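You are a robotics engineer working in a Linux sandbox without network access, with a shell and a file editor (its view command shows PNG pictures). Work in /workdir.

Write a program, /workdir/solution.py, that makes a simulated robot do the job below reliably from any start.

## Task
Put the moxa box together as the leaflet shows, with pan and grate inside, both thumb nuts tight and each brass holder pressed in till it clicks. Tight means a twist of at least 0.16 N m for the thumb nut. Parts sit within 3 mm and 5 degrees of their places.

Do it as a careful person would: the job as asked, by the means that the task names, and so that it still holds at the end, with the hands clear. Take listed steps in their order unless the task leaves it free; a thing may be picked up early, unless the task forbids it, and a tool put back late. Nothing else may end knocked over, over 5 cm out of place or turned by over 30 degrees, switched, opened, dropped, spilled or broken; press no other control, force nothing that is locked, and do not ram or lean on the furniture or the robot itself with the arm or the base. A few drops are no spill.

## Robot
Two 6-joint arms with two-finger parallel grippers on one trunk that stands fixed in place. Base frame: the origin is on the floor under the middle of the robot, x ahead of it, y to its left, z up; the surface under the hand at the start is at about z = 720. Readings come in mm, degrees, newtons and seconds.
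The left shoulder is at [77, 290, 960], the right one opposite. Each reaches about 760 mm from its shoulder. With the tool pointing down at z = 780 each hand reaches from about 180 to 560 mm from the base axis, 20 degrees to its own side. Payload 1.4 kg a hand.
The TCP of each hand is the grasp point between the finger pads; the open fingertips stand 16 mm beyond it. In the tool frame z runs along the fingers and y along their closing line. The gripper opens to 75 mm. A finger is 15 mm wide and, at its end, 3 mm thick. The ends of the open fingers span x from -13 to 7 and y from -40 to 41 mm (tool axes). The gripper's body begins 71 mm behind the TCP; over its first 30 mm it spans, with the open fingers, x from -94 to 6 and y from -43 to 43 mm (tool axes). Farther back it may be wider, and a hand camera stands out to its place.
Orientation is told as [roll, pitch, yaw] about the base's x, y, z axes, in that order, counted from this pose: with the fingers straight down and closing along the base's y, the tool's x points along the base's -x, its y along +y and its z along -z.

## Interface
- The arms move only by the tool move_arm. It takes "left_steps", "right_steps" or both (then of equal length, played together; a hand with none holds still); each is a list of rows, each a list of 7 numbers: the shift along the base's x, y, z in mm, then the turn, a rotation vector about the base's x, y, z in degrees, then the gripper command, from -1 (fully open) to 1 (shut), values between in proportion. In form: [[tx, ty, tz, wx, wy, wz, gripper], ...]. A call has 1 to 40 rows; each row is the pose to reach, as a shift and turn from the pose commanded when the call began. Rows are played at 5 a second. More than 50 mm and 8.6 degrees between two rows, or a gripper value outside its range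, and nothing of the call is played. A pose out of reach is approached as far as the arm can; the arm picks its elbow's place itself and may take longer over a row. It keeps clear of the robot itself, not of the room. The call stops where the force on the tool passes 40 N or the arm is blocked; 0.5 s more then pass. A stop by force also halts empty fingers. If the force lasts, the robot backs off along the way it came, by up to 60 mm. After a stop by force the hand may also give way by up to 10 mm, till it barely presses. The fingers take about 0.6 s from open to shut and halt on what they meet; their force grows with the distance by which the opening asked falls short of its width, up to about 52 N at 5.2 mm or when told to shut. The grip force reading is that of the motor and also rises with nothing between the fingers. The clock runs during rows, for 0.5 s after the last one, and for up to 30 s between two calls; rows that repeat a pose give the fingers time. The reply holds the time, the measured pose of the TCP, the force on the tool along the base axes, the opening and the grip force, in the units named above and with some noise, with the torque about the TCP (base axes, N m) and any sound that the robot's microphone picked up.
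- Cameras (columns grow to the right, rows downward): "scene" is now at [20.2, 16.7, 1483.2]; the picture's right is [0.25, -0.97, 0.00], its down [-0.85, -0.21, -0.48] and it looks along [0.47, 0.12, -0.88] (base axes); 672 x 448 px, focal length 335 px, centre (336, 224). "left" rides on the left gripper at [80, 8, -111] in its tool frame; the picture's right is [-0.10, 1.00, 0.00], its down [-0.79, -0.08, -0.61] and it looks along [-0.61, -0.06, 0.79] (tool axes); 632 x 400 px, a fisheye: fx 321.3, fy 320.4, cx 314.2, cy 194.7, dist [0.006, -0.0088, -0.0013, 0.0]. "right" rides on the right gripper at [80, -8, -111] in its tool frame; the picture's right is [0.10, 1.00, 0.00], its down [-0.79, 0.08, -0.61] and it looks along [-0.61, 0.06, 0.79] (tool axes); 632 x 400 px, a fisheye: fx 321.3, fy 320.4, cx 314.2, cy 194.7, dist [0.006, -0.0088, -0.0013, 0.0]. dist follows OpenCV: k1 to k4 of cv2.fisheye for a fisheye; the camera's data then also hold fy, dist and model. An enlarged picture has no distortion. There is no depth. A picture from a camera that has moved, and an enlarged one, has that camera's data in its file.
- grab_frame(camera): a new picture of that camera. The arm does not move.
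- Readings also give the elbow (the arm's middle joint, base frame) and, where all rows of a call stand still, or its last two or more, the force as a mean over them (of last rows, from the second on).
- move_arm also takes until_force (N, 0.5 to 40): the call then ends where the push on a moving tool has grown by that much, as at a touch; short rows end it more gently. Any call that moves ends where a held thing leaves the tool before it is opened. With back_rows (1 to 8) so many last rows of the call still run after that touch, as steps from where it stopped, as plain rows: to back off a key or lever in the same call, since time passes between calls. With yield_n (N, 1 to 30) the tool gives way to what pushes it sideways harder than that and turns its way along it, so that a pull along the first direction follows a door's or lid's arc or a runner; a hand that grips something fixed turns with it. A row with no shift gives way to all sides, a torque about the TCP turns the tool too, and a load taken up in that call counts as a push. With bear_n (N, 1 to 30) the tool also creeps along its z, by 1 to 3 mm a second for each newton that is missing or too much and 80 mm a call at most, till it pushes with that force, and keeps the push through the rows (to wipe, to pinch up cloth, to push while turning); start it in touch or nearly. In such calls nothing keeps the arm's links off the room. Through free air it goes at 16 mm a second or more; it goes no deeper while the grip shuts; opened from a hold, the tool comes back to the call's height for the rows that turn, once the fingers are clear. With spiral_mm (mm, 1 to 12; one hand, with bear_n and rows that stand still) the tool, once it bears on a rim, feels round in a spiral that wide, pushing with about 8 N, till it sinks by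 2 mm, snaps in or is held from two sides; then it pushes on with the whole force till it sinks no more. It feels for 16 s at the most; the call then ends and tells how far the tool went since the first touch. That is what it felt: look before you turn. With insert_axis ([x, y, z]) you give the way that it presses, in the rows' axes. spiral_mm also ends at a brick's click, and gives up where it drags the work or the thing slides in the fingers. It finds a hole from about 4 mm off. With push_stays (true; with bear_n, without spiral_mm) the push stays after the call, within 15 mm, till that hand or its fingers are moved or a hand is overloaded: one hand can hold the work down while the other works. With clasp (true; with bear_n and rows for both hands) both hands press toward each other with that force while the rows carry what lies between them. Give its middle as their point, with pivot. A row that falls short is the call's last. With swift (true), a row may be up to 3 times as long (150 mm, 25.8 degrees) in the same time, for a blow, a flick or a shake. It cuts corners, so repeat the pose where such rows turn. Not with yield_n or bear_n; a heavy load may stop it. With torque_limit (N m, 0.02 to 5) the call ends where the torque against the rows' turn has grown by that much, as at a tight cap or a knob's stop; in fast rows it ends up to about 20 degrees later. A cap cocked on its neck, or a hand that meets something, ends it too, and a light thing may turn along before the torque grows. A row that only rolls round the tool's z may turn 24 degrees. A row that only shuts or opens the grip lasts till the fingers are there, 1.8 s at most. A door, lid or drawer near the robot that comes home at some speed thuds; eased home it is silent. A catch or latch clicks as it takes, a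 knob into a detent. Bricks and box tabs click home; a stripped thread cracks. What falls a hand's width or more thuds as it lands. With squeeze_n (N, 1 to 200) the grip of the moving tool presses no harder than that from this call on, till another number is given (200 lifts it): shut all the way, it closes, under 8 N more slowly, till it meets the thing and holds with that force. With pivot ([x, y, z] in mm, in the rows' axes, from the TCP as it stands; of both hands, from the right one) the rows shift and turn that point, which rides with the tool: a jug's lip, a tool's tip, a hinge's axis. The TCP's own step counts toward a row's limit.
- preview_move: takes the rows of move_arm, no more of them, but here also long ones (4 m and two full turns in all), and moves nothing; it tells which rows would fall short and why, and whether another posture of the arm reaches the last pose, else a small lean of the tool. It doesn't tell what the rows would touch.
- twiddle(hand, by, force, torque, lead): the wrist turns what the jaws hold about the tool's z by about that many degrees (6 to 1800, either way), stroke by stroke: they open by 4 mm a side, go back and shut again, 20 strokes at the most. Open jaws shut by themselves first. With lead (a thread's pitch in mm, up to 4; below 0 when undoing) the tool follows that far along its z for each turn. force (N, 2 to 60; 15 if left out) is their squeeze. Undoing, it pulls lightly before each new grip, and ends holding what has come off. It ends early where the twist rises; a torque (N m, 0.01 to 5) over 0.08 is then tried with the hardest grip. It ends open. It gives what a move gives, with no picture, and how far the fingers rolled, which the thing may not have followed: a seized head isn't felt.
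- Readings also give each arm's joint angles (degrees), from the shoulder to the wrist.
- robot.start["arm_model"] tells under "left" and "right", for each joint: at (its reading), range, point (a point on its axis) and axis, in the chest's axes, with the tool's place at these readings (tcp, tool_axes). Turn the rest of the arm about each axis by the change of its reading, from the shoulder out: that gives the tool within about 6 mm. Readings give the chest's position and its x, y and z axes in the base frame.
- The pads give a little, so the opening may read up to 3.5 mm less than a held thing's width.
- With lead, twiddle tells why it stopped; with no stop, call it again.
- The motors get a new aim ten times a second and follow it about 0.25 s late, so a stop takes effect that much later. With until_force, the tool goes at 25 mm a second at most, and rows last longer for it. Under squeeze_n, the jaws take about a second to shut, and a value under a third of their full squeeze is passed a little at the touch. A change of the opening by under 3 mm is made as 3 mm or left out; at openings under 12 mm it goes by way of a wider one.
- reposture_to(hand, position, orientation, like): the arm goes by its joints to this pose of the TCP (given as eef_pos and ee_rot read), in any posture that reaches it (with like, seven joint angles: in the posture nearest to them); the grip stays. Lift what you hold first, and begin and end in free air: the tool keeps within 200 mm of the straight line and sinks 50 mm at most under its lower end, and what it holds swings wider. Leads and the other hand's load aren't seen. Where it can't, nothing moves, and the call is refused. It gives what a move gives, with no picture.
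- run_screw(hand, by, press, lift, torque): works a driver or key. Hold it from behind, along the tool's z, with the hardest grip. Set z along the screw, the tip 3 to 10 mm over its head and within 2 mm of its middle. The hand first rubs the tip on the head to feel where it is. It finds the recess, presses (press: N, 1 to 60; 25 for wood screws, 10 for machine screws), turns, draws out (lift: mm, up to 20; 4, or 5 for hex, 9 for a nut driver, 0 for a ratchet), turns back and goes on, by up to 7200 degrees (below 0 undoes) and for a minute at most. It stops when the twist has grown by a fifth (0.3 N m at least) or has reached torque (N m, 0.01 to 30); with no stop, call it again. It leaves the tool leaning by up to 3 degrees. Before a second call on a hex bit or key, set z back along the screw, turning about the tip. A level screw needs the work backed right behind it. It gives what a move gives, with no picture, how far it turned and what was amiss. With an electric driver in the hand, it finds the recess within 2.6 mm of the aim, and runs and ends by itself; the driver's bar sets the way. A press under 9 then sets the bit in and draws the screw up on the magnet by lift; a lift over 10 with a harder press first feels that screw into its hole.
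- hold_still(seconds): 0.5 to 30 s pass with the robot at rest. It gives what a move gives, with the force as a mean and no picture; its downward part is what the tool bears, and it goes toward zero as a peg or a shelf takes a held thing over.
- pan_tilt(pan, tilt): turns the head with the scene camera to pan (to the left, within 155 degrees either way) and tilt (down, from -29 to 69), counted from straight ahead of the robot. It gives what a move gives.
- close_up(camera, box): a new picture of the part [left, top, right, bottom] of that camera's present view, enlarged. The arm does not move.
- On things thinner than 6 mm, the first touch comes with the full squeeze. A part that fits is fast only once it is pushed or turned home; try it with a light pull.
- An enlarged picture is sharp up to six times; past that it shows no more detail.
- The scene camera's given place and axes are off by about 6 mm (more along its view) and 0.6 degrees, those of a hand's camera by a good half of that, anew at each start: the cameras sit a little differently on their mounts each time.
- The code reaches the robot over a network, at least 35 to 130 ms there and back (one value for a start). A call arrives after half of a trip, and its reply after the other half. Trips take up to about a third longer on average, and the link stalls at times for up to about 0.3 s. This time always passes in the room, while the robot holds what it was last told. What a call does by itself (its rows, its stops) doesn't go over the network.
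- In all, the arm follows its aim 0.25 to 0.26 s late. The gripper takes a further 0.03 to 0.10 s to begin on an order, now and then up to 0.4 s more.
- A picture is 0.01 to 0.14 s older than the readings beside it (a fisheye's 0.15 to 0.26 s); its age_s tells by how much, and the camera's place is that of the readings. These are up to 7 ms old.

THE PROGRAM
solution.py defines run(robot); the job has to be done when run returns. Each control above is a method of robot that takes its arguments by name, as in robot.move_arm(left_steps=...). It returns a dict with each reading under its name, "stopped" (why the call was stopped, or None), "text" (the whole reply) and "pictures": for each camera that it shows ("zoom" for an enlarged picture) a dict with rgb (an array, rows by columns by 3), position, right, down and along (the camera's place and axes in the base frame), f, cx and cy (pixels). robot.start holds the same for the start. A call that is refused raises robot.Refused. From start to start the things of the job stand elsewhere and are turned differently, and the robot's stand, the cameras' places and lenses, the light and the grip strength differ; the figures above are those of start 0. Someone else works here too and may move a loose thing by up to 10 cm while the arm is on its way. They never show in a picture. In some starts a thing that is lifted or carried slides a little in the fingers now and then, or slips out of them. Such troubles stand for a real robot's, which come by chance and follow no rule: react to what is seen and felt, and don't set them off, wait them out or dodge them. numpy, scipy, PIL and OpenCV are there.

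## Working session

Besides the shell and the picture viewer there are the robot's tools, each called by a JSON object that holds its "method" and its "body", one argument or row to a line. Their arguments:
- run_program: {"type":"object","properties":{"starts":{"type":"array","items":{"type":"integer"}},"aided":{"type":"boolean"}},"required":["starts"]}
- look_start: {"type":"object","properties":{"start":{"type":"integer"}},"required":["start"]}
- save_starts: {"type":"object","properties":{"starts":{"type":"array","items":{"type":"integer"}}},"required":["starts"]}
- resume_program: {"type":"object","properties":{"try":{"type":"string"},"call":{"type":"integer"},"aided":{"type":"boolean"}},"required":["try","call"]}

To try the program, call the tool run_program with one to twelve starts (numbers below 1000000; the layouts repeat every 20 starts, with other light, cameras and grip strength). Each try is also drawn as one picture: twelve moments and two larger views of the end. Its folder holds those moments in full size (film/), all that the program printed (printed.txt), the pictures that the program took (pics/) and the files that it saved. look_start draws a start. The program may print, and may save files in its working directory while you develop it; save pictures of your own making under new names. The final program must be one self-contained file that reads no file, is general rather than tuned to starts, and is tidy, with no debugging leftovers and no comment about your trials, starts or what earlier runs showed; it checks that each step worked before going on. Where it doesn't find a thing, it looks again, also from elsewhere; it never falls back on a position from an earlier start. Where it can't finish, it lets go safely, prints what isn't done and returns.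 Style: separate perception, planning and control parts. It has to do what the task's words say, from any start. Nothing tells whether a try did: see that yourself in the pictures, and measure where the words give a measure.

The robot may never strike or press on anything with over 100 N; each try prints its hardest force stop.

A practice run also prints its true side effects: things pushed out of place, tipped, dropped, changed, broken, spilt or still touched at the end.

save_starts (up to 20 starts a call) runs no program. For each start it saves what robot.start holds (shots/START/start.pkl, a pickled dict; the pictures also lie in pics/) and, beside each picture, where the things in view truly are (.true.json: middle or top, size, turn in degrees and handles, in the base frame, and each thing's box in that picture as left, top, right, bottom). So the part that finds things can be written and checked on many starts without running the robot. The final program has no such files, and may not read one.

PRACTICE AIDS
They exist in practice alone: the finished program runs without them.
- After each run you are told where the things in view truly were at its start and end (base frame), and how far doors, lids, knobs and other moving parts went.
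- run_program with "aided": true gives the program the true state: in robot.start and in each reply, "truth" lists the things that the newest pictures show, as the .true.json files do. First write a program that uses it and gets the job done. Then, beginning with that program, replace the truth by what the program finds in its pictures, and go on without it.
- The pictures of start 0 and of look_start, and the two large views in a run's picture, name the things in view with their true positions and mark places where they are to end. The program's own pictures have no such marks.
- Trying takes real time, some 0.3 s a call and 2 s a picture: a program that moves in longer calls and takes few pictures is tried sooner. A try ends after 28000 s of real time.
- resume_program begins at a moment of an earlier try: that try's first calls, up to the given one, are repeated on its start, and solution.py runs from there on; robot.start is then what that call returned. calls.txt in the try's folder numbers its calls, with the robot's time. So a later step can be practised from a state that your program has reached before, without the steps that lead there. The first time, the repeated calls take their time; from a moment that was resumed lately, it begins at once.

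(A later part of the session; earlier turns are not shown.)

```bash
cd /workdir && cat src/50_planning.py
```

```text
# ======================================================================================
# Planning: grips
# ======================================================================================

@dataclass(frozen=True)
class Handle:
    """A round stretch of a part that the pads can bear on, in heights above the end that is down."""
    width: float
    low: float
    high: float
    tips: tuple                 # how far down the fingertips may go
    squeeze: float = 200        # no limit
    flipped: bool = False       # whether the part's top is the end that is down

    def turn(self, upright):
        """An upright part, turned the way up that this handle is meant for."""
        return upright.flipped if self.flipped else upright


HANDLES = {PAN: [Handle(16, 2, 18, (6,))], GRATE: [Handle(16, 4, 18, (7,))], LID: [Handle(22, 10, 36, (15,))],
           NUT: [Handle(24.6, 0, 16, (3.5, 8)), Handle(24.6, 2, 18, (3.5, 8), flipped=True)],
           HOLDER: [Handle(31, 18, 32, (20.5, 15)), Handle(24, 14, 31, (17,), flipped=True)],
           STICK: [Handle(18, 0, 90, (62,), 12), Handle(18, 0, 90, (62,), 12, flipped=True)]}
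PAD_POINTS = [(-1, 0, 9), (1, 0, 13)]       # where a part's axis may cross the pads (tool axes)
APPROACH_GAP, RELEASE_GAP = 6.0, 4.0        # between an open finger and the part
SPINS = rad(np.arange(0, 360, 15))


@dataclass(eq=False)
class Grip:
    """A way to hold a part."""
    handle: Handle
    hold: np.ndarray            # the part's pose in the tool's axes
    lean: float                 # between the fingers and the part's axis, in degrees
    cost: float

    def tool(self, part, spin=0.0):
        """The tool's pose at a part, turned about the part's axis."""
        return part.pose @ pose(rot_z(spin)) @ inv(self.hold)

    def spin_of(self, part, T):
        """The spin that brings the tool nearest to a pose."""
        R = part.pose[:3, :3].T @ T[:3, :3] @ self.hold[:3, :3]
        return np.arctan2(R[1, 0] - R[0, 1], R[0, 0] + R[1, 1])


@functools.cache
def grips(shape):
    """The grips that have the fingers on either side of a part's axis, with enough of it on the pads."""
    found, widest = [], 115 if shape is HOLDER else 90 if shape.round else 70
    for handle, pad, lean in itertools.product(HANDLES[shape], PAD_POINTS, range(-widest, widest + 1, 5)):
        R = aimed(0, rad(lean))
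        for tips in handle.tips:
            drop = -((np.array([(7, 0, 16), (-5, 0, 16)]) - pad) @ R[2]).min()
            T = pose(R, UP * (tips + drop) - R @ pad)
            x, _, z = apply(inv(T), np.outer(np.arange(handle.low, handle.high, 0.5), UP)).T
            bearing = 0.5 * np.sum((x < 6) & (z < 15) & (z > -5) & (x > z - 19.5))
            held = handle.turn(Body(shape, inv(T)))
            if bearing >= 4 and held.distance(hand_balls(handle.width + 1)[0]).min() > 0:
                found.append(Grip(handle, held.pose, lean, 0.12 * max(0, 10 - bearing) + 0.012 * abs(lean - 25)))
    return found


# ======================================================================================
# Planning: room and reach
# ======================================================================================

def gaps(points, radii, bodies):
    """How near some balls come to each body that is anywhere near them."""
    middle = points.mean(0)
    reach = norm(points - middle, axis=1).max() + np.max(radii) + 30
    return np.array([np.min(body.distance(points) - radii) for body in bodies if body.distance(middle) < reach] + [99])


def hand_gaps(T, width, bodies):
    centres, radii = hand_balls(round(width))
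    return gaps(apply(T, centres), radii, bodies)


def crowding(T, width, bodies):
    """The cost of how near the hand comes to things."""
    room = hand_gaps(T, width, bodies)
    return np.inf if room.min() < 1.2 else 0.1 * np.maximum(8 - room, 0).sum()


def strain(arm, T, rise):
    """The cost of an arm's posture at a tool pose, which it has to leave by rising."""
    q = arm.model.rough_joints(T)
    slack = arm.linkage.slack(q)
    if slack > rad(2):
        risen = arm.model.rough_joints(shifted(T, UP * rise))
        slack = min(slack, arm.linkage.slack(risen) + rad(4))
    close_by = T[0, 3] < 400 or norm(T[:2, 3] - arm.linkage.neighbour.outline.centre) < 330
    if slack <= rad(2) or close_by and min(arm.linkage.room(q), arm.linkage.room(risen)) < 8:
        return np.inf
    shyness = sum(2 * np.exp(-(norm(T[:3, 3] - S[:3, 3]) / 30) ** 2 - (norm(T[:3, :3] - S[:3, :3]) / 0.5) ** 2)
                  for S in arm.setbacks)
    return 3 * max(0, 1 - slack / rad(25)) ** 2 + 0.25 * (q[4] ** 2 + q[5] ** 2 / 2) + shyness


def cheapest(options, further_cost):
    """The best of (cost, choice) pairs, where a further cost is slow to work out; or None."""
    best = (np.inf, None)
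    for cost, choice in sorted(options, key=lambda option: option[0]):
        if cost >= best[0]:
            break
        best = min(best, (cost + further_cost(choice), choice), key=lambda option: option[0])
    return best[1]


@dataclass(eq=False)
class Stop:
    """A pose of the hand at which it takes or leaves a part."""
    tool: np.ndarray
    cost: float
    width: float
    obstacles: list

    def crowding(self):
        return crowding(self.tool, self.width, self.obstacles)


def stops(arm, grip, part, spins, gap, rise, obstacles):
    """The poses in reach at which the hand has a part in a grip, by the index of their spin."""
    tools = [grip.tool(part, spin) for spin in spins]
    costs = [strain(arm, T, rise) if T[2, 2] < -0.3 else np.inf for T in tools]
    return {k: Stop(T, cost, grip.handle.width + 2 * gap, [part, *obstacles])
            for k, (T, cost) in enumerate(zip(tools, costs)) if cost < np.inf}


def pick_stops(scene, arm, grip, part):
    levelled_y = part.at(pose(rot_z(heading(part.axis)) @ rot_y(part.tilt), part.pose[:3, 3]))
    return stops(arm, grip, levelled_y if part.shape.round else part, SPINS, APPROACH_GAP, 50, scene.bodies(part))


def seat_stops(scene, arm, grip, seat, spins, *but):
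    return stops(arm, grip, grip.handle.turn(scene.goal(seat)), spins, RELEASE_GAP, seat.hover, scene.bodies(*but))


# ======================================================================================
# Planning: which arm takes a part, how, and where to
# ======================================================================================

SHARED = np.array([400.0, 30, TABLE_HEIGHT])        # both arms reach round here with ease
# The tilts, in degrees, at which a round part may be let go on the board, and what each costs.
TILT_COSTS = {HOLDER: {0: 0, 9: 0.3, 18: 0.9, 81: 3, 95: 3.2, 108: 3.5, 180: 7},
              NUT: {0: 0, 9: 0.3, 18: 0.9, 27: 1.3, 81: 3, 95: 3.2, 108: 3.5, 180: 7},
              STICK: {0: 1, 90: 0, 180: 1}}


@dataclass(eq=False)
class Transfer:
    """An arm takes a part to a seat or, with no seat, to where it is easier to take."""
    arm: "Arm"
    part: Body
    grip: Grip
    pick: Stop
    drop: Stop
    seat: Seat = None

    @property
    def toil(self):
        """How awkward it is to take the part."""
        return self.pick.cost + self.pick.crowding

    def crowding(self):
        return self.pick.crowding if self.pick.crowding == np.inf else self.pick.crowding + self.drop.crowding


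def transfers(scene, arms, part, drops_of, seat=None):
    """All pairs of a pick and a drop, with their costs; a plate has to keep its heading or turn half round."""
    for arm, grip in itertools.product(arms, grips(part.shape)):
        picks = pick_stops(scene, arm, grip, part)
        for (k, drop), (i, pick) in itertools.product(drops_of(arm, grip) if picks else [], picks.items()):
            if part.shape.round or (i - k) % (len(SPINS) // 2) == 0:
                yield grip.cost + pick.cost + 1.5 * drop.cost, Transfer(arm, part, grip, pick, drop, seat)


def to_seat(scene, arms, part, seat):
    """The best transfer that brings a part to a seat in one go, or None."""
    def drops_of(arm, grip):
        usable = grip.lean >= 10 and (part.shape is STICK or not grip.handle.flipped)
        found = seat_stops(scene, arm, grip, seat, SPINS, part) if usable else {}
        for stop in found.values():         # at a steep lean the camera sees a nut edge on, and judges it less well
            stop.cost += 0.02 * abs(grip.lean - 25) * (part.shape is NUT)
        return found.items()

    return cheapest(transfers(scene, arms, part, drops_of, seat), Transfer.crowding)


def free_spots(scene, part):
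    """The part as it would stand on free places of the board: where both arms reach, and near each."""
    others = scene.bodies(part, scene.booth, scene.board)
    spots = [part.at(scene.pose @ pose(at=(x, y, 14))) for x in (-120, -90, -60) for y in range(-390, 391, 30)]
    free = [spot for spot in spots if scene.board.distance(spot.skin * [1, 1, 0] + UP * spot.pose[2, 3]).max() < 5
            and gaps(spot.skin, 0, others).min() > (20 if part.shape in PLATES else 35)]
    anchors = SHARED + [(0, 0, 0), (0, 70, 0), (-100, -270, 0), (-100, 230, 0)] if free else []
    return list(dict.fromkeys(min(free, key=lambda spot: norm(spot.middle - anchor)) for anchor in anchors))


def righting_cost(scene, arms, part):
    """How hard it is to take a lying part so that it can then be stood up."""
    steep = [grip for grip in grips(part.shape) if grip.lean in (-45, 55) and not grip.handle.flipped]
    return min((stop.cost + stop.crowding + (grip.lean < 0) for arm, grip in itertools.product(arms, steep)
                for stop in stops(arm, grip, part, [0.0, np.pi], APPROACH_GAP, 50, scene.bodies()).values()), default=6)


def to_board(scene, arms, part):
    """The best transfer that sets a part down on the board, as near to upright as the hand can turn it."""
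    spots, others, tilts = free_spots(scene, part), scene.bodies(part), TILT_COSTS.get(part.shape)

    @functools.cache
    def laid(spot, azimuth, tilt):
        R = rot_z(rad(azimuth)) @ rot_y(rad(tilt))
        return rested(scene, part.at(pose(R, spot.middle - R @ part.shape.middle)), part)

    @functools.cache
    def what_follows(spot, azimuth, tilt):
        if not 45 < abs(tilt) < 135:
            return norm(spot.middle - SHARED) / 150
        lying = laid(spot, azimuth, np.sign(tilt) * (90 if part.shape is STICK else 85))
        clear = gaps(lying.skin, 0, scene.bodies(part, scene.booth, scene.board)).min() > 15
        return min(righting_cost(scene, arms, lying), 6) if clear else np.inf

    def tilted_drops(arm, grip):
        for tilt in [sign * tilt for tilt in tilts for sign in (1, -1)[:1 + (0 < tilt < 180)]]:
            lean = wrap(grip.lean - tilt + 180 * grip.handle.flipped, 360)
            for spot, azimuth in itertools.product(spots, range(0, 360, 30)) if -36 < lean < 46 else []:
                for stop in stops(arm, grip, laid(spot, azimuth, tilt), [0.0], RELEASE_GAP, 50, others).values():
                    stop.cost += tilts[abs(tilt)] + what_follows(spot, azimuth, tilt)
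                    yield 0, stop

    def flat_drops(arm, grip):
        return [item for spot in spots for item in stops(arm, grip, spot, SPINS, RELEASE_GAP, 50, others).items()]

    return cheapest(transfers(scene, arms, part, tilted_drops if tilts else flat_drops), Transfer.crowding)


def to_stand(scene, arms, stick):
    """The best transfer that brings a stick to the empty stand that is handiest, and handier than its own."""
    for stand in sorted(scene.stands, key=lambda stand: -stand.middle[1]):
        if stand is scene.stand_of(stick):
            break
        if all(scene.stand_of(other) is not stand for other in scene.loose):
            way = to_seat(scene, arms, stick, Seat(STICK, apply(inv(scene.box.pose), stand.pose[:3, 3]), 18))
            if way:
                return way
    return None


def toward_seat(scene, arms, part, seat):
    """The transfer that brings a part to a seat or, where that is hard, to a better place; or None."""
    direct = to_seat(scene, arms, part, seat)
    at_ease = part.shape.round and part.tilt < 0.2 and norm((part.middle - SHARED)[:2]) < 100
    if direct and (at_ease or direct.grip.cost + direct.toil < 3):
        return direct
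    detour = to_stand(scene, arms, part) if part.shape is STICK else None
    if not detour and not (direct and part.shape is STICK):
        detour = to_board(scene, arms, part)
    return detour if not direct or detour and detour.toil < direct.toil - 1.5 else direct


def next_transfer(scene, arms, seat):
    """What to do next to fill a seat, or None where no part can be taken."""
    def awkwardness(part):
        return 4 * (scene.loose[part] < SURE) + round(part.tilt / 1.2) + norm(part.middle - arms[0].linkage.base) / 500

    parts = sorted((part for part in scene.loose if part.shape is seat.shape), key=awkwardness)
    return next(filter(None, (toward_seat(scene, arms, part, seat) for part in parts)), None)


def to_finish(scene, arms, seat):
    """The best way to take hold of a part that is in its seat, or None."""
    options = [(grip.cost + stop.cost, Transfer(arm, seat.part, grip, stop, stop, seat))
               for arm, grip in itertools.product(arms, grips(seat.shape)) if grip.lean >= 10 and not grip.handle.flipped
               for stop in pick_stops(scene, arm, grip, seat.part).values()]
    return cheapest(options, Transfer.crowding)


def to_turn(scene, arms, seat):
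    """The hold on a nut from which the hand can turn it farthest, clockwise, and that angle; or (None, 0)."""
    nut, pace = scene.goal(seat, 1.5), rad(7.5)
    spins, best = np.arange(np.pi, -np.pi, -pace), (0, None, 0)
    for arm, grip in itertools.product(arms, grips(NUT)):
        if 15 <= grip.lean <= 45 and not grip.handle.flipped:
            found = stops(arm, grip, nut, spins, APPROACH_GAP, 50, scene.bodies(seat.part))
            free = [k for k, stop in found.items() if stop.cost < 2.3 and stop.crowding < 2.5]
            run = max(np.split(free, np.flatnonzero(np.diff(free) > 1) + 1), key=len)
            run = run[max(0, len(run) - 21) // 2:][:21]
            worth = len(run) - 8 * grip.cost
            if len(run) > 4 and worth > best[0]:
                best = (worth, Transfer(arm, nut, grip, found[run[0]], found[run[-1]], seat), pace * (len(run) - 1))
    return best[1:]


# ======================================================================================
# Planning: paths
# ======================================================================================

def ramp(arm, a, b, speed=1.0):
    """Joint rows from a to b that start and end gently; speed is a share of the fastest."""
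    probes = [arm.linkage.tool(a + t * (b - a)) for t in np.linspace(0, 1, 7)]
    steps = np.array([step_between(A, B, A[:3, 3]) for A, B in zip(probes, probes[1:])])
    rows = 6 * max(norm(steps[:, :3], axis=1).max() / 45, norm(steps[:, 3:], axis=1).max() / rad(8)) / speed
    pace = np.ones(int(np.ceil(rows)) + 1)
    pace[[0, -1]] = 0.5
    return [a + t * (b - a) for t in np.cumsum(pace) / pace.sum()]


def in_short_steps(arm, a, b):
    """Joint rows after a up to b: b alone, unless that is a longer step than the robot takes."""
    A = arm.linkage.tool(a)
    step = step_between(A, arm.linkage.tool(b), A[:3, 3])
    if norm(step[:3]) < 49 and norm(step[3:]) < rad(8.5):
        return [b]
    return in_short_steps(arm, a, (a + b) / 2) + in_short_steps(arm, (a + b) / 2, b)


def next_feel(misses):
    """Where to try next, from where a seat is thought to be, after the part has landed on its rim at these."""
    spots = np.array(list(itertools.product(np.arange(-4, 4.1, 0.5), repeat=2)))
    odds = (1 + (spots ** 2).sum(1) / 8) ** -3
    for miss in misses:
        odds *= 1 - 0.65 * np.exp(-((spots - miss[:2]) ** 2).sum(1) / 1.8)
    return np.r_[spots[odds.argmax()], 0]


def room_at(arm, q, width, bodies):
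    """How far the hand, and what it holds, are from the nearest thing."""
    T = arm.model.tool(q)
    room = min(hand_gaps(T, width, bodies).min(), arm.linkage.room(q) + 20)
    return min(room, gaps(apply(T, arm.held.skin), 0, bodies).min()) if arm.held else room


def lifted(arm, q, height):
    """The joints with the tool raised to a height; it draws in where the arm ends, and leans where the wrist does."""
    T = arm.model.tool(q)
    inward = unit((arm.linkage.base - T[:3, 3]) * [1, 1, 0])
    for back in range(0, 121, 15):
        raised_q = arm.model.joints(shifted(T, UP * max(height - T[2, 3], 0) + back * inward))
        if raised_q is not None and raised_q[2] > arm.linkage.KINK + rad(10):
            return arm.linkage.within_stops(raised_q)
    return q


def route(arm, goal, width, bodies):
    """The corners of the lowest clear path to some joints, or of the clearest."""
    start, best = arm.joints, (-np.inf, None)
    wanted = min(22, *(room_at(arm, q, width, bodies) - 3 for q in (start, goal)))
    lowest = min(arm.model.tool(q)[2, 3] for q in (start, goal))
    for height in lowest + np.arange(0, 280, 30):
        corners = [start, lifted(arm, start, height), lifted(arm, goal, height), goal]
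        room = np.inf
        for leg, (a, b) in enumerate(zip(corners, corners[1:])):
            for t in spread(norm(b - a), 0.04):
                needed = wanted if leg != 1 else min(22, wanted + 100 * norm(b - a) * min(t, 1 - t))
                room = min(room, room_at(arm, a + t * (b - a), width, bodies) - needed)
        best = max(best, (room, corners[1:]), key=lambda option: option[0])
        if room >= 0:
            break
    return best[1]


def run_up(arm, q, bodies):
    """From how far off each joint sets out for the last stretch, so that it comes from one side."""
    T = arm.linkage.tool(q)
    up = np.linalg.lstsq(arm.linkage.jacobian(q, T[:3, 3]), [0, 0, 12, 0, 0, 0], rcond=None)[0]
    size = np.clip(abs(up), rad(1.1), rad(8))

    def cost(lead):
        room = room_at(arm, q + lead, arm.width, bodies)
        return norm(arm.linkage.tool(q + lead)[:2, 3] - T[:2, 3]) + 4 * max(0, 10 - room)

    return min((size * [a, *np.where(up[1:4] < 0, -1, 1), b, 1] for a in (1, -1) for b in (1, -1)), key=cost)


def parking(board_y, side):
    """Where a hand waits, out of the other's way and of the head's view."""
    azimuth, y = (20, board_y + 330) if side == "left" else (-10, board_y - 490)
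    return pose(aimed(rad(azimuth), rad(10)), (230, y, 1030))


def lookouts(scene, arm):
    """Poses from which a hand's camera sees its side of the table, and past the box."""
    side = arm.linkage.outward
    poses = [pose(aimed(rad(side * azimuth), rad(lean)), apply(scene.pose, (x, side * y - 100 * (side < 0), 230)))
             for x, y, azimuth, lean in ((-60, 250, 0, 35), (-110, 40, -15, 20), (90, 170, -25, 50), (90, 50, -10, 45))]
    return [T for T in poses if strain(arm, T, 0) < np.inf]


def tips_clear(T, part):
    """How far the hand has to rise from a pose for its fingertips to be over a part."""
    near = part.skin[norm((part.skin - T[:3, 3])[:, :2], axis=1) < 35]
    return near[:, 2].max() + 3 - apply(T, [(7, 0, 16), (-5, 0, 16)])[:, 2].min()
```

```bash
cd /workdir && cat src/60_control.py src/65_skills.py
```

```text
# ======================================================================================
# Control: one arm
# ======================================================================================

class Mishap(Exception):
    """A step didn't work; the job looks again and goes on from what it then finds."""


@contextlib.contextmanager
def reported():
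    """Tells of a mishap, and goes on."""
    try:
        yield
    except Mishap as mishap:
        print(mishap)


class Arm:
    """Moves an arm to true poses, allowing for its soft, sticky joints."""
    FRICTION = rad([0.1, 0.3, 0.13, 0.2, 0.15, 0.1])        # how far each joint stays behind its command
    EASE = (1, 0.8, 0.6, 0.45, 0.33, 0.24, 0.16, 0.1, 0.05, 0.02, 0)

    def __init__(self, robot, side):
        self.robot, self.side, self.linkage = robot, side, Linkage(side)
        self.read(robot.start)
        self.commanded, self.opening = self.joints, self.width
        self.adrift = False         # a stop leaves the robot's command unknown by some millimetres
        self.lag = np.zeros(6)      # the command less the reading, at the end of a descent
        self.sounds = ""
        self.setbacks = []          # tool poses at which the present step has failed before
        self.grip = self.held = None        # how it holds a part, and that part in the tool's axes
        self.model = Calibration(self.linkage,
                                 inv(self.linkage.tool(self.joints)) @ View(robot.start["pictures"][side]).given)
        self.camera = HandCamera(robot, self)

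    def read(self, reply):
        R = Rotation.from_euler("xyz", reply[self.side + "_ee_rot"], degrees=True).as_matrix() @ DOWN
        self.joints = self.linkage.solve(pose(R, reply[self.side + "_eef_pos"]), stretch=True)
        self.width, self.reply = reply[self.side + "_width"], reply

    def twist(self, about):
        """The torque with which the tool turns something clockwise about an upright axis, in N m."""
        force, torque = self.reply[self.side + "_contact_force"], self.reply[self.side + "_wrist_torque"]
        return torque[2] + np.cross(self.tool[:3, 3] - about, force)[2] / 1000

    @property
    def tool(self):
        return self.model.tool(self.joints)

    @property
    def load(self):
        """The held part, where it now is."""
        return self.held and self.held.at(self.tool @ self.held.pose)

    def play(self, path, opening=None, **options):
        """Commands rows of joints. Returns why the robot stopped them, or None."""
        self.opening = float(np.clip(self.opening if opening is None else opening, 0, OPEN))
        path = [self.linkage.within_stops(q) for q in path]
        path = [q for a, b in zip([self.commanded, *path], path) for q in in_short_steps(self, a, b)]
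        for first in range(0, len(path), 40):
            origin, chunk = self.linkage.tool(self.commanded), path[first:first + 40]
            steps = [step_between(origin, self.linkage.tool(q), origin[:3, 3]) for q in chunk]
            rows = [[*map(float, np.r_[step[:3], deg(step[3:]), 1 - 2 * self.opening / OPEN])] for step in steps]
            try:
                self.read(self.robot.move_arm(**{self.side + "_steps": rows}, **options))
            except self.robot.Refused as refusal:
                return str(refusal)
            stopped = self.reply["stopped"] or ("out of reach" if "out of reach" in self.reply["text"] else None)
            self.commanded = self.joints if stopped else chunk[-1]
            self.sounds += str(self.reply.get("heard") or "")
            if stopped:
                self.adrift = True
                return stopped
        return None

    def run(self, path, opening=None, **options):
        """Plays rows that nothing should stop."""
        stopped = self.play(path, opening, **options)
        if stopped:
            raise Mishap(f"the {self.side} arm was stopped: {stopped}")

    def resume(self):
        """After a stop, and in free air: gives the robot a command that is known again."""
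        if self.adrift:
            T = self.linkage.tool(self.commanded)
            angles = Rotation.from_matrix(T[:3, :3] @ DOWN).as_euler("xyz", degrees=True)
            try:
                self.read(self.robot.reposture_to(hand=self.side, position=T[:3, 3].tolist(),
                                                  orientation=angles.tolist(),
                                                  like=self.reply[self.side + "_joint angles"]))
                self.adrift = False
            except self.robot.Refused:
                self.commanded = self.joints

    def through(self, corners, speed=1.0):
        """Rows from the present command through these joints."""
        corners = [self.commanded, *corners]
        return [q for a, b in zip(corners, corners[1:]) if norm(b - a) > 1e-4 for q in ramp(self, a, b, speed)]

    def command(self, T):
        """The command that brings the tool down to a true pose."""
        q = self.model.joints(T)
        if q is None:
            raise Mishap(f"a pose is out of the {self.side} arm's reach")
        if self.held:
            q = self.pushing(q, apply(T, self.held.middle), np.r_[WEIGHTS[self.held.shape] * UP, 0, 0, 0])
        return q + self.lag

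    def travel(self, T, bodies, opening=None):
        """Goes to a pose by a clear path, and comes to rest."""
        width = max(self.width, opening or 0)
        path = self.through(route(self, self.command(T) - self.lag, width, bodies))
        self.run([*path, *[path[-1] if path else self.commanded] * 2], opening)

    def rise(self, by):
        """Goes straight up from where the tool is, slowly at first."""
        start, height = self.joints, self.tool[2, 3]
        kept = (self.commanded - start) * [1, 0, 0, 0, 1, 1]
        steps = [step for step in (3, 7, 12, 18, 26, 36, 48, 63, 80, 100) if step < by - 2]
        path = itertools.accumulate((*steps, by, by), lambda q, step: lifted(self, q, height + step), initial=start)
        self.run(self.through([start + kept])[:-1] + [q + kept for q in path])

    def settle(self, T, point, bodies, tolerance=0.6, tries=3):
        """Eases down on a pose from just above it, till a point that rides with the tool is true."""
        lead = run_up(self, self.command(T) - self.lag, bodies)
        self.lag = -np.sign(lead) * self.FRICTION
        for _ in range(tries):
            goal = self.command(T)
            self.run(self.through([goal + lead], 0.5) + [goal + share * lead for share in self.EASE])
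            error = step_between(self.tool, T, point)
            if max(norm(error[:2]), abs(error[2]) / 2, 60 * norm(error[3:])) < tolerance:
                break
            miss = self.model.joints(T) - self.joints
            self.lag = np.clip(self.lag + miss - 0.5 * miss.clip(-rad(0.4), rad(0.4)), -rad(3), rad(3))
        return error

    def descend(self, T, depth, step=3.0):
        """Rows that go straight down from a pose."""
        count = int(np.ceil(depth / step))
        return [self.command(shifted(T, -UP * depth * (k + 1) / count)) for k in range(count)]

    def pushing(self, q, point, wrench):
        """The command that makes the tool push and twist (N, N mm) at a point, where it is held at q."""
        return q + self.linkage.jacobian(q, point).T @ wrench / self.linkage.STIFFNESS

    def shut(self, squeeze):
        self.run([self.commanded] * (3 if squeeze > 100 else 6), 0.0, squeeze_n=squeeze)

    def open(self, opening):
        self.held = self.grip = None
        self.run([self.commanded] * 3, opening)

    def close_on(self, shape, grip, hold):
        """Notes a part that lay at hold (tool axes) before the pads took it into their middle."""
        axis = hold[:3, 2]
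        on_pads = hold[:3, 3] + axis * (((0, 0, 9) - hold[:3, 3]) @ axis)
        hold = shifted(turned(hold, rot_between(axis, unit(axis * [1, 0, 1])), on_pads), -on_pads * [0, 1, 0])
        self.grip, self.held = replace(grip, hold=hold), Body(shape, hold)
        self.check_grip()

    def hold(self, part):
        """Notes where the held part was seen."""
        self.held = part.at(inv(self.tool) @ part.pose)
        self.grip = replace(self.grip, hold=self.held.pose)

    @contextlib.contextmanager
    def trying(self, T):
        """Notes a tool pose as a setback if what is done there fails."""
        try:
            yield
        except Mishap:
            self.setbacks.append(T)
            raise

    def spans(self, handle):
        """Whether the fingers are as far apart as they are on a handle; their pads give a little."""
        return -4.5 < self.width - handle.width < 2.5

    def check_grip(self):
        if not self.spans(self.grip.handle):
            raise Mishap(f"the {self.held.shape.name} isn't in the fingers as it should be")


# ======================================================================================
# Control: taking, setting down and seating parts
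# ======================================================================================

def look(scene, arm):
    """Takes a picture with a hand's camera, and learns from it where the hand is."""
    whole = arm.camera.frame()
    arm.camera.learn_pose([whole], scene, arm.load)
    return whole


def close_in(scene, arm, T, clear):
    """Brings the open fingers down on either side of a part, from some height over a pose."""
    above = shifted(T, UP * clear)
    arm.settle(above, above[:3, 3], scene.bodies(), 1.0)
    arm.run([*arm.descend(above, clear, 4), arm.command(T)])
    miss = arm.tool[:3, 3] - T[:3, 3]
    if norm(miss[:2]) > 4 or miss[2] > 5:
        raise Mishap(f"the {arm.side} fingers met something on their way down")
    if abs(miss[2]) > 1.5:
        arm.run([arm.command(shifted(T, -UP * miss[2]))] * 2)


def hover(scene, way):
    """Goes to where the hand's camera sees a part and the open fingers are over it; returns the picture."""
    way.arm.travel(shifted(way.pick.tool, UP * (tips_clear(way.pick.tool, way.part) + 28)), scene.bodies(), way.pick.width)
    return look(scene, way.arm)


def take(scene, way):
    """Picks a loose part up as planned, after a close look at it."""
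    arm, grip = way.arm, way.grip
    part = find_again(scene, arm.camera, hover(scene, way), way.part)
    if not part:
        scene.dismiss(way.part)
        raise Mishap(f"the {way.part.shape.name} isn't where it was")
    del scene.loose[way.part]
    scene.loose[part] = CONFIRMED
    if way.seat and scene.sits_in(way.seat, part):
        raise Mishap(f"the {part.shape.name} is in its seat already")
    T = grip.tool(part, grip.spin_of(part, way.pick.tool))
    change = step_between(way.pick.tool, T, T[:3, 3])
    if norm(change[:3]) > 12 or norm(change[3:]) > rad(15) or hand_gaps(T, way.pick.width, scene.bodies()).min() < 0:
        raise Mishap(f"the {part.shape.name} lies otherwise than it seemed")
    close_in(scene, arm, T, tips_clear(T, part))
    hold = inv(arm.tool) @ part.pose
    del scene.loose[part]
    arm.shut(grip.handle.squeeze)
    arm.close_on(part.shape, grip, hold)
    way.pick.tool = T


def measure_held(scene, arm, *with_it):
    """Looks how the part sits in the hand; returns the views, which show the other bodies too."""
    whole = look(scene, arm)
    part = see_held(scene, arm.camera, [whole], 4)
    if part:
        arm.hold(part)
    views = close_views(arm.camera, whole, arm.load, *with_it)
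    part = see_held(scene, arm.camera, views, 2)
    if not part:
        raise Mishap(f"the {arm.held.shape.name} doesn't show in the hand")
    arm.hold(part)
    return views


def aim(scene, arm, seat, near):
    """The tool's pose at which the held part is in its seat."""
    goal = arm.grip.handle.turn(scene.goal(seat))
    spin = arm.grip.spin_of(goal, near)
    return arm.grip.tool(goal, spin if goal.shape.round else np.pi * round(spin / np.pi))


FEELS = 16                      # how often the mouth of a seat is felt for
DRIFT = 1.2                     # a descending hand runs so much farther out than one at rest


def enter(scene, arm, seat, near):
    """Brings the held part down into its seat; where it lands on the rim, it tries a little aside."""
    arm.travel(shifted(aim(scene, arm, seat, near), UP * seat.hover), scene.bodies())
    arm.check_grip()
    misses, drift = [], DRIFT * unit((near[:3, 3] - arm.linkage.base) * [1, 1, 0])
    for k in range(FEELS):
        measure_held(scene, arm, scene.goal(seat))
        home, feel = aim(scene, arm, seat, near), next_feel(misses)
        foot = apply(inv(home), scene.goal(seat, seat.proud).pose[:3, 3])
        above = shifted(home, feel - drift + UP * (seat.depth + 4))
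        arm.settle(above, apply(above, foot), scene.bodies(), *((1.0, 2) if k else (0.6, 3)))
        short = lower(arm, shifted(home, feel - drift + UP * seat.proud), seat.depth - seat.proud)
        arm.check_grip()
        if short < -3.5 and seat.shape is STICK:
            raise Mishap("the moxa stick has swung aside in the fingers")
        if short < 2.5:
            return
        landed = (apply(arm.tool, foot) - apply(home, foot)) * [1, 1, 0]
        misses += [feel, landed]
        if norm(landed - feel) < 2.5:       # else it has slid along the rim
            drift += 0.4 * (landed - feel)
        arm.rise(max(above[2, 3] - arm.tool[2, 3], 4) + 14)
    raise Mishap(f"the {seat.shape.name} doesn't go in")


def lower(arm, T, rim=0.0):
    """Goes straight down to a pose, in stages, till the held part rests; returns how far short it stays.

    Once the part is past a rim, at some height over the pose, it may be pushed harder.
    """
    aimed_at = arm.tool[2, 3] - T[2, 3]
    while aimed_at > -6:
        stage = min(13, aimed_at + 6)
        arm.run(arm.descend(shifted(T, UP * aimed_at), stage, 2.2))
        aimed_at, short = aimed_at - stage, arm.tool[2, 3] - T[2, 3]
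        if short > aimed_at + (5.5 if short > max(rim - 4, 2.5) else 12):
            break
    return arm.tool[2, 3] - T[2, 3]


def let_go(arm, width, rise):
    """Eases the arm, opens the fingers a little from a width and goes straight up."""
    arm.run(arm.through([arm.joints]))
    arm.open(width + 2 * RELEASE_GAP)
    arm.rise(rise)


def look_at_seat(scene, arm, seat):
    """The part in or at a seat as it shows from over it, and from higher up if it seems amiss; or None."""
    seen = see_seated(scene, arm.camera, look(scene, arm), seat)
    if not seen or not scene.sits_in(seat, seen):
        arm.rise(25)
        seen = see_seated(scene, arm.camera, look(scene, arm), seat)
    return seen


def set_down(scene, arm, T):
    """Leaves the held part on what is under it, with the tool about at a pose."""
    arm.travel(shifted(T, UP * (55 if arm.held.shape is STICK else 30)), scene.bodies())
    above = shifted(T, UP * 8)
    arm.settle(above, above[:3, 3], scene.bodies(), 2.0, 2)
    lower(arm, T)
    let_go(arm, arm.grip.handle.width, max(tips_clear(arm.tool, arm.load), 15) + 25)


def put_down(scene, arm):
    """Lowers the held part onto whatever is right under it."""
    skin = arm.load.skin
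    lower(arm, shifted(arm.tool, -UP * (skin[:, 2] - scene.heights(skin)).min()))


def stage(scene, way):
    """Sets the held part down on the board, from where it is easier to take."""
    arm, planned = way.arm, way.part.at(way.drop.tool @ way.grip.hold)
    arm.travel(shifted(way.drop.tool, UP * 30), scene.bodies())
    arm.check_grip()
    measure_held(scene, arm)
    lowest = apply(way.drop.tool, arm.held.skin)[:, 2].min()
    set_down(scene, arm, shifted(way.drop.tool, UP * (planned.skin[:, 2].min() - lowest)))


# ======================================================================================
# Control: pressing a holder in, and tightening a nut
# ======================================================================================

PRESSES = (21, 26, 30, 33)
LIGHT_SQUEEZE = 17              # the pads then slip on a nut before its thread comes to harm
SEATED_TWIST, LEAST_TWIST, FIRM_TWIST = 0.13, 0.24, 0.33        # N m


def press(arm, point):
    """Presses the holder in the fingers straight down, harder each time; returns whether it is fast.

    That shows in its click or, where none was heard, in that it bears a light pull.
    """
    rest, T = arm.joints, arm.tool

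    def clicked():
        return "snap" in arm.sounds or "click" in arm.sounds

    for force in PRESSES:
        hard = arm.pushing(rest, point, np.r_[-force * UP, 0, 0, 0])
        if clicked() or arm.play([*arm.through([hard], 0.6), hard, hard, *ramp(arm, hard, rest, 0.8)]):
            break
    if clicked():
        return True
    arm.rise(11)
    came_up = arm.tool[2, 3] - T[2, 3]
    arm.run(arm.descend(shifted(T, UP * 11), 14))
    return came_up < 4 and force == PRESSES[-1]


def round_nut(way, angles, push=0.0):
    """Rows that turn the hand clockwise about a nut's axis, by these angles from where a stroke begins."""
    arm, about = way.arm, way.part.middle
    return [arm.pushing(arm.command(turned(way.pick.tool, rot_z(-angle), about)), about, np.r_[-push * UP, 0, 0, 0])
            for angle in angles]


def twist_firmly(way, sweep):
    """Twists a nut in small steps with the full grip. Returns the twist that it bore, and how far the hand turned."""
    twists = [0.0]
    way.arm.shut(200)
    for angle in np.arange(rad(3), min(sweep, rad(48)), rad(3)):
        way.arm.run(round_nut(way, [angle] * 4))
        twists.append(way.arm.twist(way.part.middle))
        borne = np.mean(sorted(twists)[-2:])
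        if borne > FIRM_TWIST or angle > rad(14) and borne < 0.08:
            break
    return borne, angle


def tighten(way, sweep):
    """Runs a nut down its stud, stroke by stroke, and tightens it; the open fingers are round it."""
    arm, seat, bearing, borne = way.arm, way.seat, None, 0.0
    for _ in range(int(2 * np.pi * (seat.proud / PITCH + 2) / sweep) + 4):
        before, (borne, angle) = borne, twist_firmly(way, sweep) if bearing or not seat.proud else (0.0, 0.0)
        if borne > FIRM_TWIST or min(before, borne) > LEAST_TWIST:
            return
        arm.shut(LIGHT_SQUEEZE)
        if not arm.spans(way.grip.handle):
            raise Mishap("the thumb nut isn't between the fingers")
        stroke = np.linspace(angle, sweep, 2 + int((sweep - angle) / rad(7.5)))
        limit = {"torque_limit": SEATED_TWIST} if seat.proud < 0.6 * PITCH else {}
        bearing = arm.play(round_nut(way, stroke, 2.0), **limit)
        if bearing and "torque" not in bearing:
            raise Mishap(f"the {arm.side} arm was stopped: {bearing}")
        angle = wrap(way.grip.spin_of(way.part, way.pick.tool) - way.grip.spin_of(way.part, arm.tool))
        seat.turned += angle
        back = round_nut(way, np.linspace(angle, 0, 2 + int(abs(angle) / rad(7.5))))
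        arm.run([*arm.through(back[:1]), back[0], *back, back[-1]], way.pick.width)
        if arm.adrift:
            arm.commanded = (arm.commanded + arm.joints + arm.lag) / 2
    raise Mishap("the thumb nut doesn't come tight")
```

```bash
cd /workdir && cat src/70_job.py; cat dev/harness.py; cat solution.py
```

```text
# ======================================================================================
# The job
# ======================================================================================

TRIES = 12                      # for each seat; a part that has to be turned over takes a few


class Job:
    """Fills the seats in the leaflet's order; after each step or mishap it looks, and plans anew."""

    def __init__(self, robot):
        self.robot = robot
        self.arms = [Arm(robot, side) for side in ("left", "right")]
        self.head = HeadCamera(robot, self.arms)
        self.scene = None
        self.amiss = False          # whether a mishap may have left a hand among the things
        self.errand = None          # the transfer that a hand is in the middle of

    def park(self):
        """Takes the hands out of the way."""
        for arm, other in zip(self.arms, self.arms[::-1]):
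            T = parking(self.scene.pose[1, 3] if self.scene else 120.0, arm.side)
            other.linkage.keep_off(T[:3, 3])
            if norm(arm.tool[:3, 3] - T[:3, 3]) > 40:
                arm.travel(T, self.scene.bodies() if self.scene else [])
            arm.resume()

    def find_scene(self):
        """Finds the board with the head's camera."""
        self.park()
        for pan, tilt in ((9, 57), (9, 50), (20, 57), (-2, 57), (9, 64)):
            self.robot.pan_tilt(pan=pan, tilt=tilt)
            board = find_board(self.head.frame())
            if board is not None:
                self.scene = Scene(board)
                self.park()
                self.robot.pan_tilt(pan=float(0.8 * deg(heading(board[:3, 3] - [0, 20, 0]))), tilt=57)
                if self.head.learn_pose(self.scene):
                    return
        self.scene = None
        raise Mishap("the work board doesn't show")

    def get_bearings(self):
        """Finds the things, and where the cameras and hands truly are."""
        self.find_scene()
        survey(self.scene, self.head)
        for arm in self.arms:
            side = arm.linkage.outward
            for y, azimuth, lean, opening in ((130, 40, 30, 45), (40, 10, 15, 23)):
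                at = (410, self.scene.pose[1, 3] + side * y - 130 * (side < 0), 930)
                arm.travel(pose(aimed(rad(-side * azimuth), rad(lean)), at), self.scene.bodies(), opening)
                whole = arm.camera.frame()
                arm.camera.learn_mount(whole)
                arm.camera.learn_pose([arm.camera.placed(whole)], self.scene)
            self.park()

    def look_around(self, shape):
        """Looks for one more part with the hands' cameras, also where the head can't see."""
        known = self.scene.surely_loose(shape)
        for arm in self.arms:
            for T in lookouts(self.scene, arm):
                arm.travel(T, self.scene.bodies(), OPEN)
                whole = look(self.scene, arm)
                search(self.scene, arm.camera, whole, [whole])
                if self.scene.surely_loose(shape) - known:
                    return self.park()
            self.park()

    def plan(self, seat):
        """Looks, and returns the next transfer for a seat; or None where a part turns out to be in it."""
        scene = self.scene
        survey(scene, self.head)
        if scene.adopt(seat):
            return None
        way = next_transfer(scene, self.arms, seat) if scene.surely_loose(seat.shape) else None
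        if not way and not scene.all_found(seat.shape):
            self.look_around(seat.shape)
            if scene.adopt(seat):
                return None
            way = next_transfer(scene, self.arms, seat)
        if not way:
            for part in [part for part in scene.loose if part.shape is seat.shape]:
                scene.dismiss(part)
            raise Mishap(f"no {seat.shape.name} is found where a hand can take it")
        return way

    def fetch(self, seat):
        """Brings a part to a seat, or a step nearer to it."""
        scene, seat.turned = self.scene, 0.0
        way = self.plan(seat)
        if not way:
            return
        with way.arm.trying(way.pick.tool):
            take(scene, way)
            self.errand = way
            way.arm.rise(45)
            way.arm.check_grip()
        with way.arm.trying(way.drop.tool):
            self.insert(way) if way.seat else stage(scene, way)
        self.errand = None

    def unload(self, way):
        """After a mishap with a part in the hand: puts it back, or looks whether it has fallen into its seat."""
        scene, arm, seat = self.scene, way.arm, way.seat
        arm.run([arm.commanded] * 5)
        if arm.width > 5:
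            arm.rise(40)
            set_down(scene, arm, way.pick.tool)
        elif seat in scene.seats and norm((arm.tool - way.drop.tool)[:2, 3]) < 30:
            arm.rise(15)
            arm.open(way.pick.width)
            seen = look_at_seat(scene, arm, seat)
            if seen:
                scene.loose[seen] = CONFIRMED
                scene.adopt(seat)

    def insert(self, way):
        """Sets the held part into its seat, lets go and looks that it is there."""
        scene, arm, seat = self.scene, way.arm, way.seat
        arm.sounds = ""
        enter(scene, arm, seat, way.drop.tool)
        scene.put(seat)
        arm.held = None
        seat.fast = seat.shape is HOLDER and press(arm, seat.part.middle)
        let_go(arm, way.grip.handle.width, tips_clear(arm.tool, seat.part) + 25)
        if seat in scene.seats:
            self.check(arm, seat)

    def check(self, arm, seat):
        """Looks at a part in its seat; where it shows to be amiss, it counts as loose again."""
        scene = self.scene
        seen = look_at_seat(scene, arm, seat)
        if seen and seat.shape is NUT and not (seat.fast and seat.turned > rad(1800)):
            over = seen.pose[2, 3] - scene.goal(seat).pose[2, 3]
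            if abs(over - seat.proud) > 3:
                seat.fast, seat.turned = False, 2 * np.pi * max(NUT_TRAVEL - over, 0) / PITCH
        if seat.fast or seen and scene.sits_in(seat, seen):
            return scene.put(seat, seen)
        if seen:
            seat.part, scene.loose[seen] = None, CONFIRMED
            raise Mishap(f"the {seat.shape.name} doesn't sit right")
        self.park()
        if self.strayed(seat):
            raise Mishap(f"the {seat.shape.name} isn't in its seat")

    def strayed(self, seat):
        """Whether the part that was left in a seat shows elsewhere; the seat then counts as empty."""
        scene, part = self.scene, seat.part
        seat.part = None
        survey(scene, self.head)
        if not scene.adopt(seat) and not scene.all_found(seat.shape):
            seat.part = part
            scene.forget_doubtful()
        return not seat.part

    def finish(self, seat):
        """Tightens a nut, or presses a holder, that is in its seat."""
        scene = self.scene
        way, sweep = to_turn(scene, self.arms, seat) if seat.shape is NUT else (to_finish(scene, self.arms, seat), 0)
        if not way:
            raise Mishap(f"no hand can work on the {seat.shape.name}")
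        arm = way.arm
        if any(other is not arm and other.tool[2, 3] < 980 for other in self.arms):
            self.park()
        hover(scene, way)
        if any(other.setbacks for other in self.arms):
            self.check(arm, seat)
            hover(scene, way)
        with arm.trying(way.pick.tool):
            close_in(scene, arm, way.pick.tool, tips_clear(way.pick.tool, seat.part))
            if seat.shape is NUT:
                tighten(way, sweep)
            else:
                arm.sounds = ""
                arm.shut(way.grip.handle.squeeze)
                if not press(arm, seat.part.middle):
                    raise Mishap("the brass holder doesn't click")
        seat.fast = True
        let_go(arm, way.grip.handle.width, tips_clear(arm.tool, seat.part) + 25)
        self.check(arm, seat)

    def withdraw(self):
        """After a mishap: sets down what is held, lets go, and takes the hands up and away."""
        way, self.errand = self.errand, None
        if way and way.arm.held:
            with reported():
                self.unload(way)
        if way and way.arm.held and way.arm.width > 5:
            with reported():
                put_down(self.scene, way.arm)
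        for arm in self.arms:
            if arm.held or arm.tool[2, 3] < 980:
                with reported():
                    let_go(arm, arm.width if arm.opening < 1 else arm.opening - 2 * RELEASE_GAP, 55)
        self.park()

    def fill(self, seat):
        """Works on a seat till it is done, or the tries are used up."""
        for _ in range(TRIES):
            try:
                if self.amiss:
                    self.withdraw()
                self.amiss = False
                if not seat.done:
                    self.finish(seat) if seat.part else self.fetch(seat)
                if seat.done or not seat.part or any(arm.adrift for arm in self.arms):
                    self.park()
                if seat.done:
                    break
            except Mishap as mishap:
                print(mishap)
                self.amiss = True
        for arm in self.arms:
            arm.setbacks.clear()
        return seat.done

    def last_look(self):
        """Whether the sticks, which nothing holds fast, are all still in their holders."""
        whole = self.head.frame()
        views = [self.head.zoom(whole, np.vstack([part.skin for part in self.scene.seated]), 4)]
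        return not any([self.strayed(seat) for seat in self.scene.seats
                        if seat.shape is STICK and not still_there(self.scene, views, seat.part, 0.4)])

    def work(self):
        self.get_bearings()
        for _ in range(3):
            if not all(self.fill(seat) for seat in self.scene.seats) or self.last_look():
                break


def run(robot):
    job = Job(robot)
    with reported():
        job.work()
    with reported():
        job.withdraw()
    left = [seat.shape.name for seat in job.scene.seats if not seat.done] if job.scene else ["everything"]
    print("Not done: " + ", ".join(left) if left else "The moxa box is put together.")
"""dev only: logging, overlays, checkpoints"""
import sys,os,time,pickle,io,traceback; sys.path.insert(0,'/workdir/dev')
import lib
from util import *
class Spy:
    def __init__(s,robot,n0=0):
        s.r=robot;s.n=n0;s.start=robot.start;s.Refused=robot.Refused;s.truth=[];s.t=robot.start.get('time',0);s.log=open('calls.log','w')
    def __getattr__(s,name):
        f=getattr(s.r,name)
        def g(**k):
            r=f(**k);s.n+=1;s.t=r.get('time',s.t)
            if r.get('truth'): s.truth=r['truth']['things'] if isinstance(r['truth'],dict) else r['truth']
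            h='left' if 'left_steps' in k else 'right' if 'right_steps' in k else None
            if h:
                txt=[l for l in r['text'].split('\n') if l.strip() and not l.startswith(('left_','right_','time','chest','head pan','left joints','right joints'))]
                print(s.n,f't{s.t:.1f}',h,len(k[h+'_steps']),{a:b for a,b in k.items() if 'steps' not in a},r[h+'_eef_pos'],r[h+'_ee_rot'],'F',r[h+'_contact_force'],'M',r[h+'_wrist_torque'],'w',r[h+'_width'],r[h+'_finger_force'],r['stopped'] or '',*txt,file=s.log,flush=True)
            else: print(s.n,name,k,file=s.log,flush=True)
            return r
        return g
SPY=None;JOB=None;K=[0]
def say(*a):
    print(f'[{SPY.n} t{SPY.t:.0f}]',*a,flush=True);print('#',*a,file=SPY.log,flush=True)
def true_err(b):
    key=b.shape.name.split()[-1];tr=SPY.truth
    bd=[t for t in tr if t['name'].endswith('board')]
    if bd: JOB.y0=bd[0]['centre'][1]
    c=[t for t in tr if t['name'].split()[-1]==key]
    if not c or not hasattr(JOB,'y0'): return '?'
    W=pose(at=(488,JOB.y0,720))@inv(JOB.scene.pose);p=apply(W,b.middle);t=min(c,key=lambda t:norm(p-t['centre']))
    return f"err{(p-t['centre']).round(1)} tilt {deg(b.tilt):.1f}/{t['tilt']} yaw {deg(heading((W@b.pose)[:3,0]))-90:.1f}/{t['yaw']}"
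def true_of(b):
    key=b.shape.name.split()[-1];c=[t for t in SPY.truth if t['name'].split()[-1]==key]
    if not c or not hasattr(JOB,'y0'): return None
    W=JOB.scene.pose@inv(pose(at=(488,JOB.y0,720)));t=min(c,key=lambda t:norm(b.middle-apply(W,t['centre'])));return apply(W,t['centre']),t['tilt']
def keep(tag,views,*rest):
    import copy;os.makedirs('fits',exist_ok=True);vs=[]
    for v in views:
        v=copy.copy(v);v.rgb=cv2.imencode('.png',v.rgb.astype(np.uint8))[1];v.hidden=cv2.imencode('.png',v.hidden)[1];v.tones=None;vs.append(v)
    P(open(f'fits/{SPY.n:04d}_{K[0]}_{tag}.pkl','wb')).dump((vs,*rest))
def unkeep(f):
    vs,*rest=U(open(f,'rb')).load()
    for v in vs: v.rgb=cv2.imdecode(v.rgb,1).astype(np.float32);v.hidden=cv2.imdecode(v.hidden,0);v.tones=cv2.GaussianBlur(v.rgb@TONES,(0,0),0.7)
    return (vs,*rest)
def snap(view,bodies,others,tag):
    K[0]+=1;os.makedirs('ov',exist_ok=True)
    draw(view,bodies,others,k=1 if not view.fisheye else 2,name=f'ov/{SPY.n:04d}_{K[0]}_{tag}.jpg')
def wrap_(obj,name,after):
    f=getattr(obj,name);f=getattr(f,'orig',f)
    def g(*a,**k):
        r=f(*a,**k);after(r,*a,**k);return r
    g.orig=f;setattr(obj,name,g)
LAST={}
def install():
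    def fb(r,views,body,others,*a,**k): LAST.update(fit=r,views=views,body=body,others=others,args=a)
    wrap_(lib,'fit_body',fb)
    def shown(tag):
        def after(r,*a,**k):
            if tag=='find' and r: LAST['fit']=lib.fit_body.orig(LAST['views'],r,LAST['others'],spreads(.05,.05),1,1);LAST['body']=a[3]
            f=LAST['fit'];b=LAST['body'].at(f.pose);d=step_between(LAST['body'].pose,f.pose,b.middle)
            say(tag,b.shape.name,'OK' if r else 'FAIL',f'm{f.match:.2f} n{f.count:.0f} moved',d[:3].round(1),deg(d[3:]).round(1),true_err(b))
            snap(LAST['views'][0],[b],LAST['others'],tag);keep(tag,LAST['views'],LAST['body'],LAST['others'],LAST['args'],true_of(b))
        return after
    wrap_(lib,'find_again',shown('find'));wrap_(lib,'see_held',shown('held'));wrap_(lib,'see_seated',shown('seated'))
    wrap_(lib.Arm,'settle',lambda r,arm,*a,**k:say('settle',r[:3].round(1),deg(r[3:]).round(1),'lag',deg(arm.lag).round(1)))
    wrap_(lib.HandCamera,'learn_pose',lambda r,cam,views,scene,held=None:(say('pose',r,'rest',cam.model.state[22:25].round(1),deg(cam.model.state[25:]).round(2)),r or snap(views[0],scene.fixtures,scene.bodies(*scene.fixtures),'pose')))
    from u14 import show
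    lib.print=lambda *a:say('MISHAP',*a)
    wrap_(lib,'lower',lambda r,arm,T,*a:say('lower short',round(r,1),(T[:2,3]-arm.tool[:2,3]).round(1)))
    wrap_(lib,'next_feel',lambda r,m:m and say('missed',m[-1][:2].round(1),'next',r[:2]))
    wrap_(lib,'still_there',lambda r,sc,v,b,l:(not r or b in sc.seated) and say('still',r,b.shape.name,b.middle.round(),round(LAST['fit'].match,2)))
    wrap_(lib,'press',lambda r,arm,p:say('press',r,arm.width))
    wrap_(lib,'twist_firmly',lambda r,way,sw:say('firm',r[0]>lib.FIRM_TWIST,round(deg(r[1])),round(r[0],2)))
    wrap_(lib,'to_turn',lambda r,*a:say('TURN',r[0] and show(r[0]),round(deg(r[1]))))
    wrap_(lib,'survey',lambda r,sc,h:say('survey',len(sc.loose),[f'{b.shape.name[-4:]}{b.middle[:2].round()}t{deg(b.tilt):.0f}:{m:.2f}' for b,m in sc.loose.items() if m<lib.SURE]))
    wrap_(lib.Job,'fill',lambda r,job,seat:(say('FILLED' if r else 'GAVE UP',seat.shape.name),save(str(job.scene.seats.index(seat)))))
    wrap_(lib,'next_transfer',lambda r,*a:say('PLAN',show(r) if r else None))
NAMES={id(v):k for k,v in vars(lib).items() if isinstance(v,(lib.Shape,))}
class P(pickle.Pickler):
    def persistent_id(s,o): return 'robot' if o is SPY else NAMES.get(id(o))
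class U(pickle.Unpickler):
    def persistent_load(s,k): return SPY if k=='robot' else getattr(lib,k)
def save(tag,*extra):
    for a in JOB.arms: a.reply={k:v for k,v in a.reply.items() if k!='pictures'}
    P(open(f'ck_{SPY.n}_{tag}.pkl','wb')).dump((JOB,SPY.n,extra));say('CHECKPOINT',tag)
def whole(robot,ck=None,first=0,last=99):
    job,_=begin(robot,ck)
    try:
        if not ck: job.get_bearings();save('b')
        if all(job.fill(s) for s in job.scene.seats[first:last] if not s.done) and last==99: say('LAST LOOK',job.last_look())
        job.withdraw()
        say('RESULT',[int(s.done) for s in job.scene.seats])
    except Exception: say('CRASH',traceback.format_exc())
    print(' '*1400)
def begin(robot,ck=None):
    global SPY,JOB
    SPY=Spy(robot);install()
    if ck:
        JOB,SPY.n,extra=U(open('/workdir/runs/'+ck,'rb')).load()
        if not hasattr(JOB,'amiss'):
            JOB.amiss=False
            for a in JOB.arms: a.setbacks=[]
            for s in JOB.scene.seats:
                s.fast=s.__dict__.pop('done') and s.shape in (NUT,HOLDER);s.turned=0.
                if s.shape is STICK: s.place=(0,0,5);s.depth=27
        JOB.errand=None
        for a,o in zip(JOB.arms,JOB.arms[::-1]): o.linkage.keep_off(parking(JOB.scene.pose[1,3],a.side)[:3,3])
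        return JOB,extra
    JOB=lib.Job(SPY);return JOB,()
def stress(robot,which,ck=None,seed=None,lo=0.,hi=1.):
    """drops each part once on purpose, on its way to the seat; nuts are not tightened"""
    job,_=begin(robot,ck)
    rng=np.random.default_rng(seed if seed is not None else int(abs(robot.start['left_eef_pos'][0])*1000+abs(robot.start['right_eef_pos'][2])*10))
    todo={'n':0};travel=lib.Arm.travel
    def drop_travel(arm,T,bodies,opening=None):
        if not(arm.held and todo['n'] and job.errand and job.errand.seat): return travel(arm,T,bodies,opening)
        todo['n']-=1
        path=arm.through(route(arm,arm.command(T)-arm.lag,arm.width,bodies));f=rng.uniform(lo,hi);k=max(1,int(len(path)*f))
        arm.run(path[:k]);p=arm.load.middle;arm.run([path[k-1]]*3,arm.width+8);arm.run([path[k-1]]*5,0)
        say('DROPPED',arm.held.shape.name,round(f,2),p.round(),arm.reply.get('heard'));raise Mishap('forced drop')
    lib.Arm.travel=drop_travel
    fin=lib.Job.finish
    def finish(j,seat):
        if seat.shape is NUT: seat.fast=False;seat.__class__=type('S',(lib.Seat,),{'done':property(lambda s:bool(s.part))})
        else: fin(j,seat)
    lib.Job.finish=finish
    globals()['save']=lambda *a:None
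    try:
        if not ck: job.get_bearings()
        out=[]
        for i,s in enumerate(job.scene.seats):
            if i not in which and not (i in (1,2) and max(which)>2): continue
            todo['n']=int(i in which);ok=job.fill(s) if not s.host or s.host.part else None;out.append((i,ok))
            if not ok:
                job.withdraw();job.amiss=False;job.robot.grab_frame(camera='scene');say('TRUTH',[(t['name'][-6:],t['centre'],t['tilt']) for t in SPY.truth if t['name'].split()[-1]==s.shape.name.split()[-1]])
                if s.shape in PLATES: break
        job.withdraw();say('RESULT',[i for i,ok in out if not ok])
    except Exception: say('CRASH',traceback.format_exc())
    print(' '*1400)
import sys; sys.path.insert(0,'/workdir/dev'); import harness as H
def run(robot):
    H.lib.TRIES=8
    near=int(abs(robot.start['left_eef_pos'][0])*10)%2
    H.stress(robot,range(3,13),lo=0.8*near)
```

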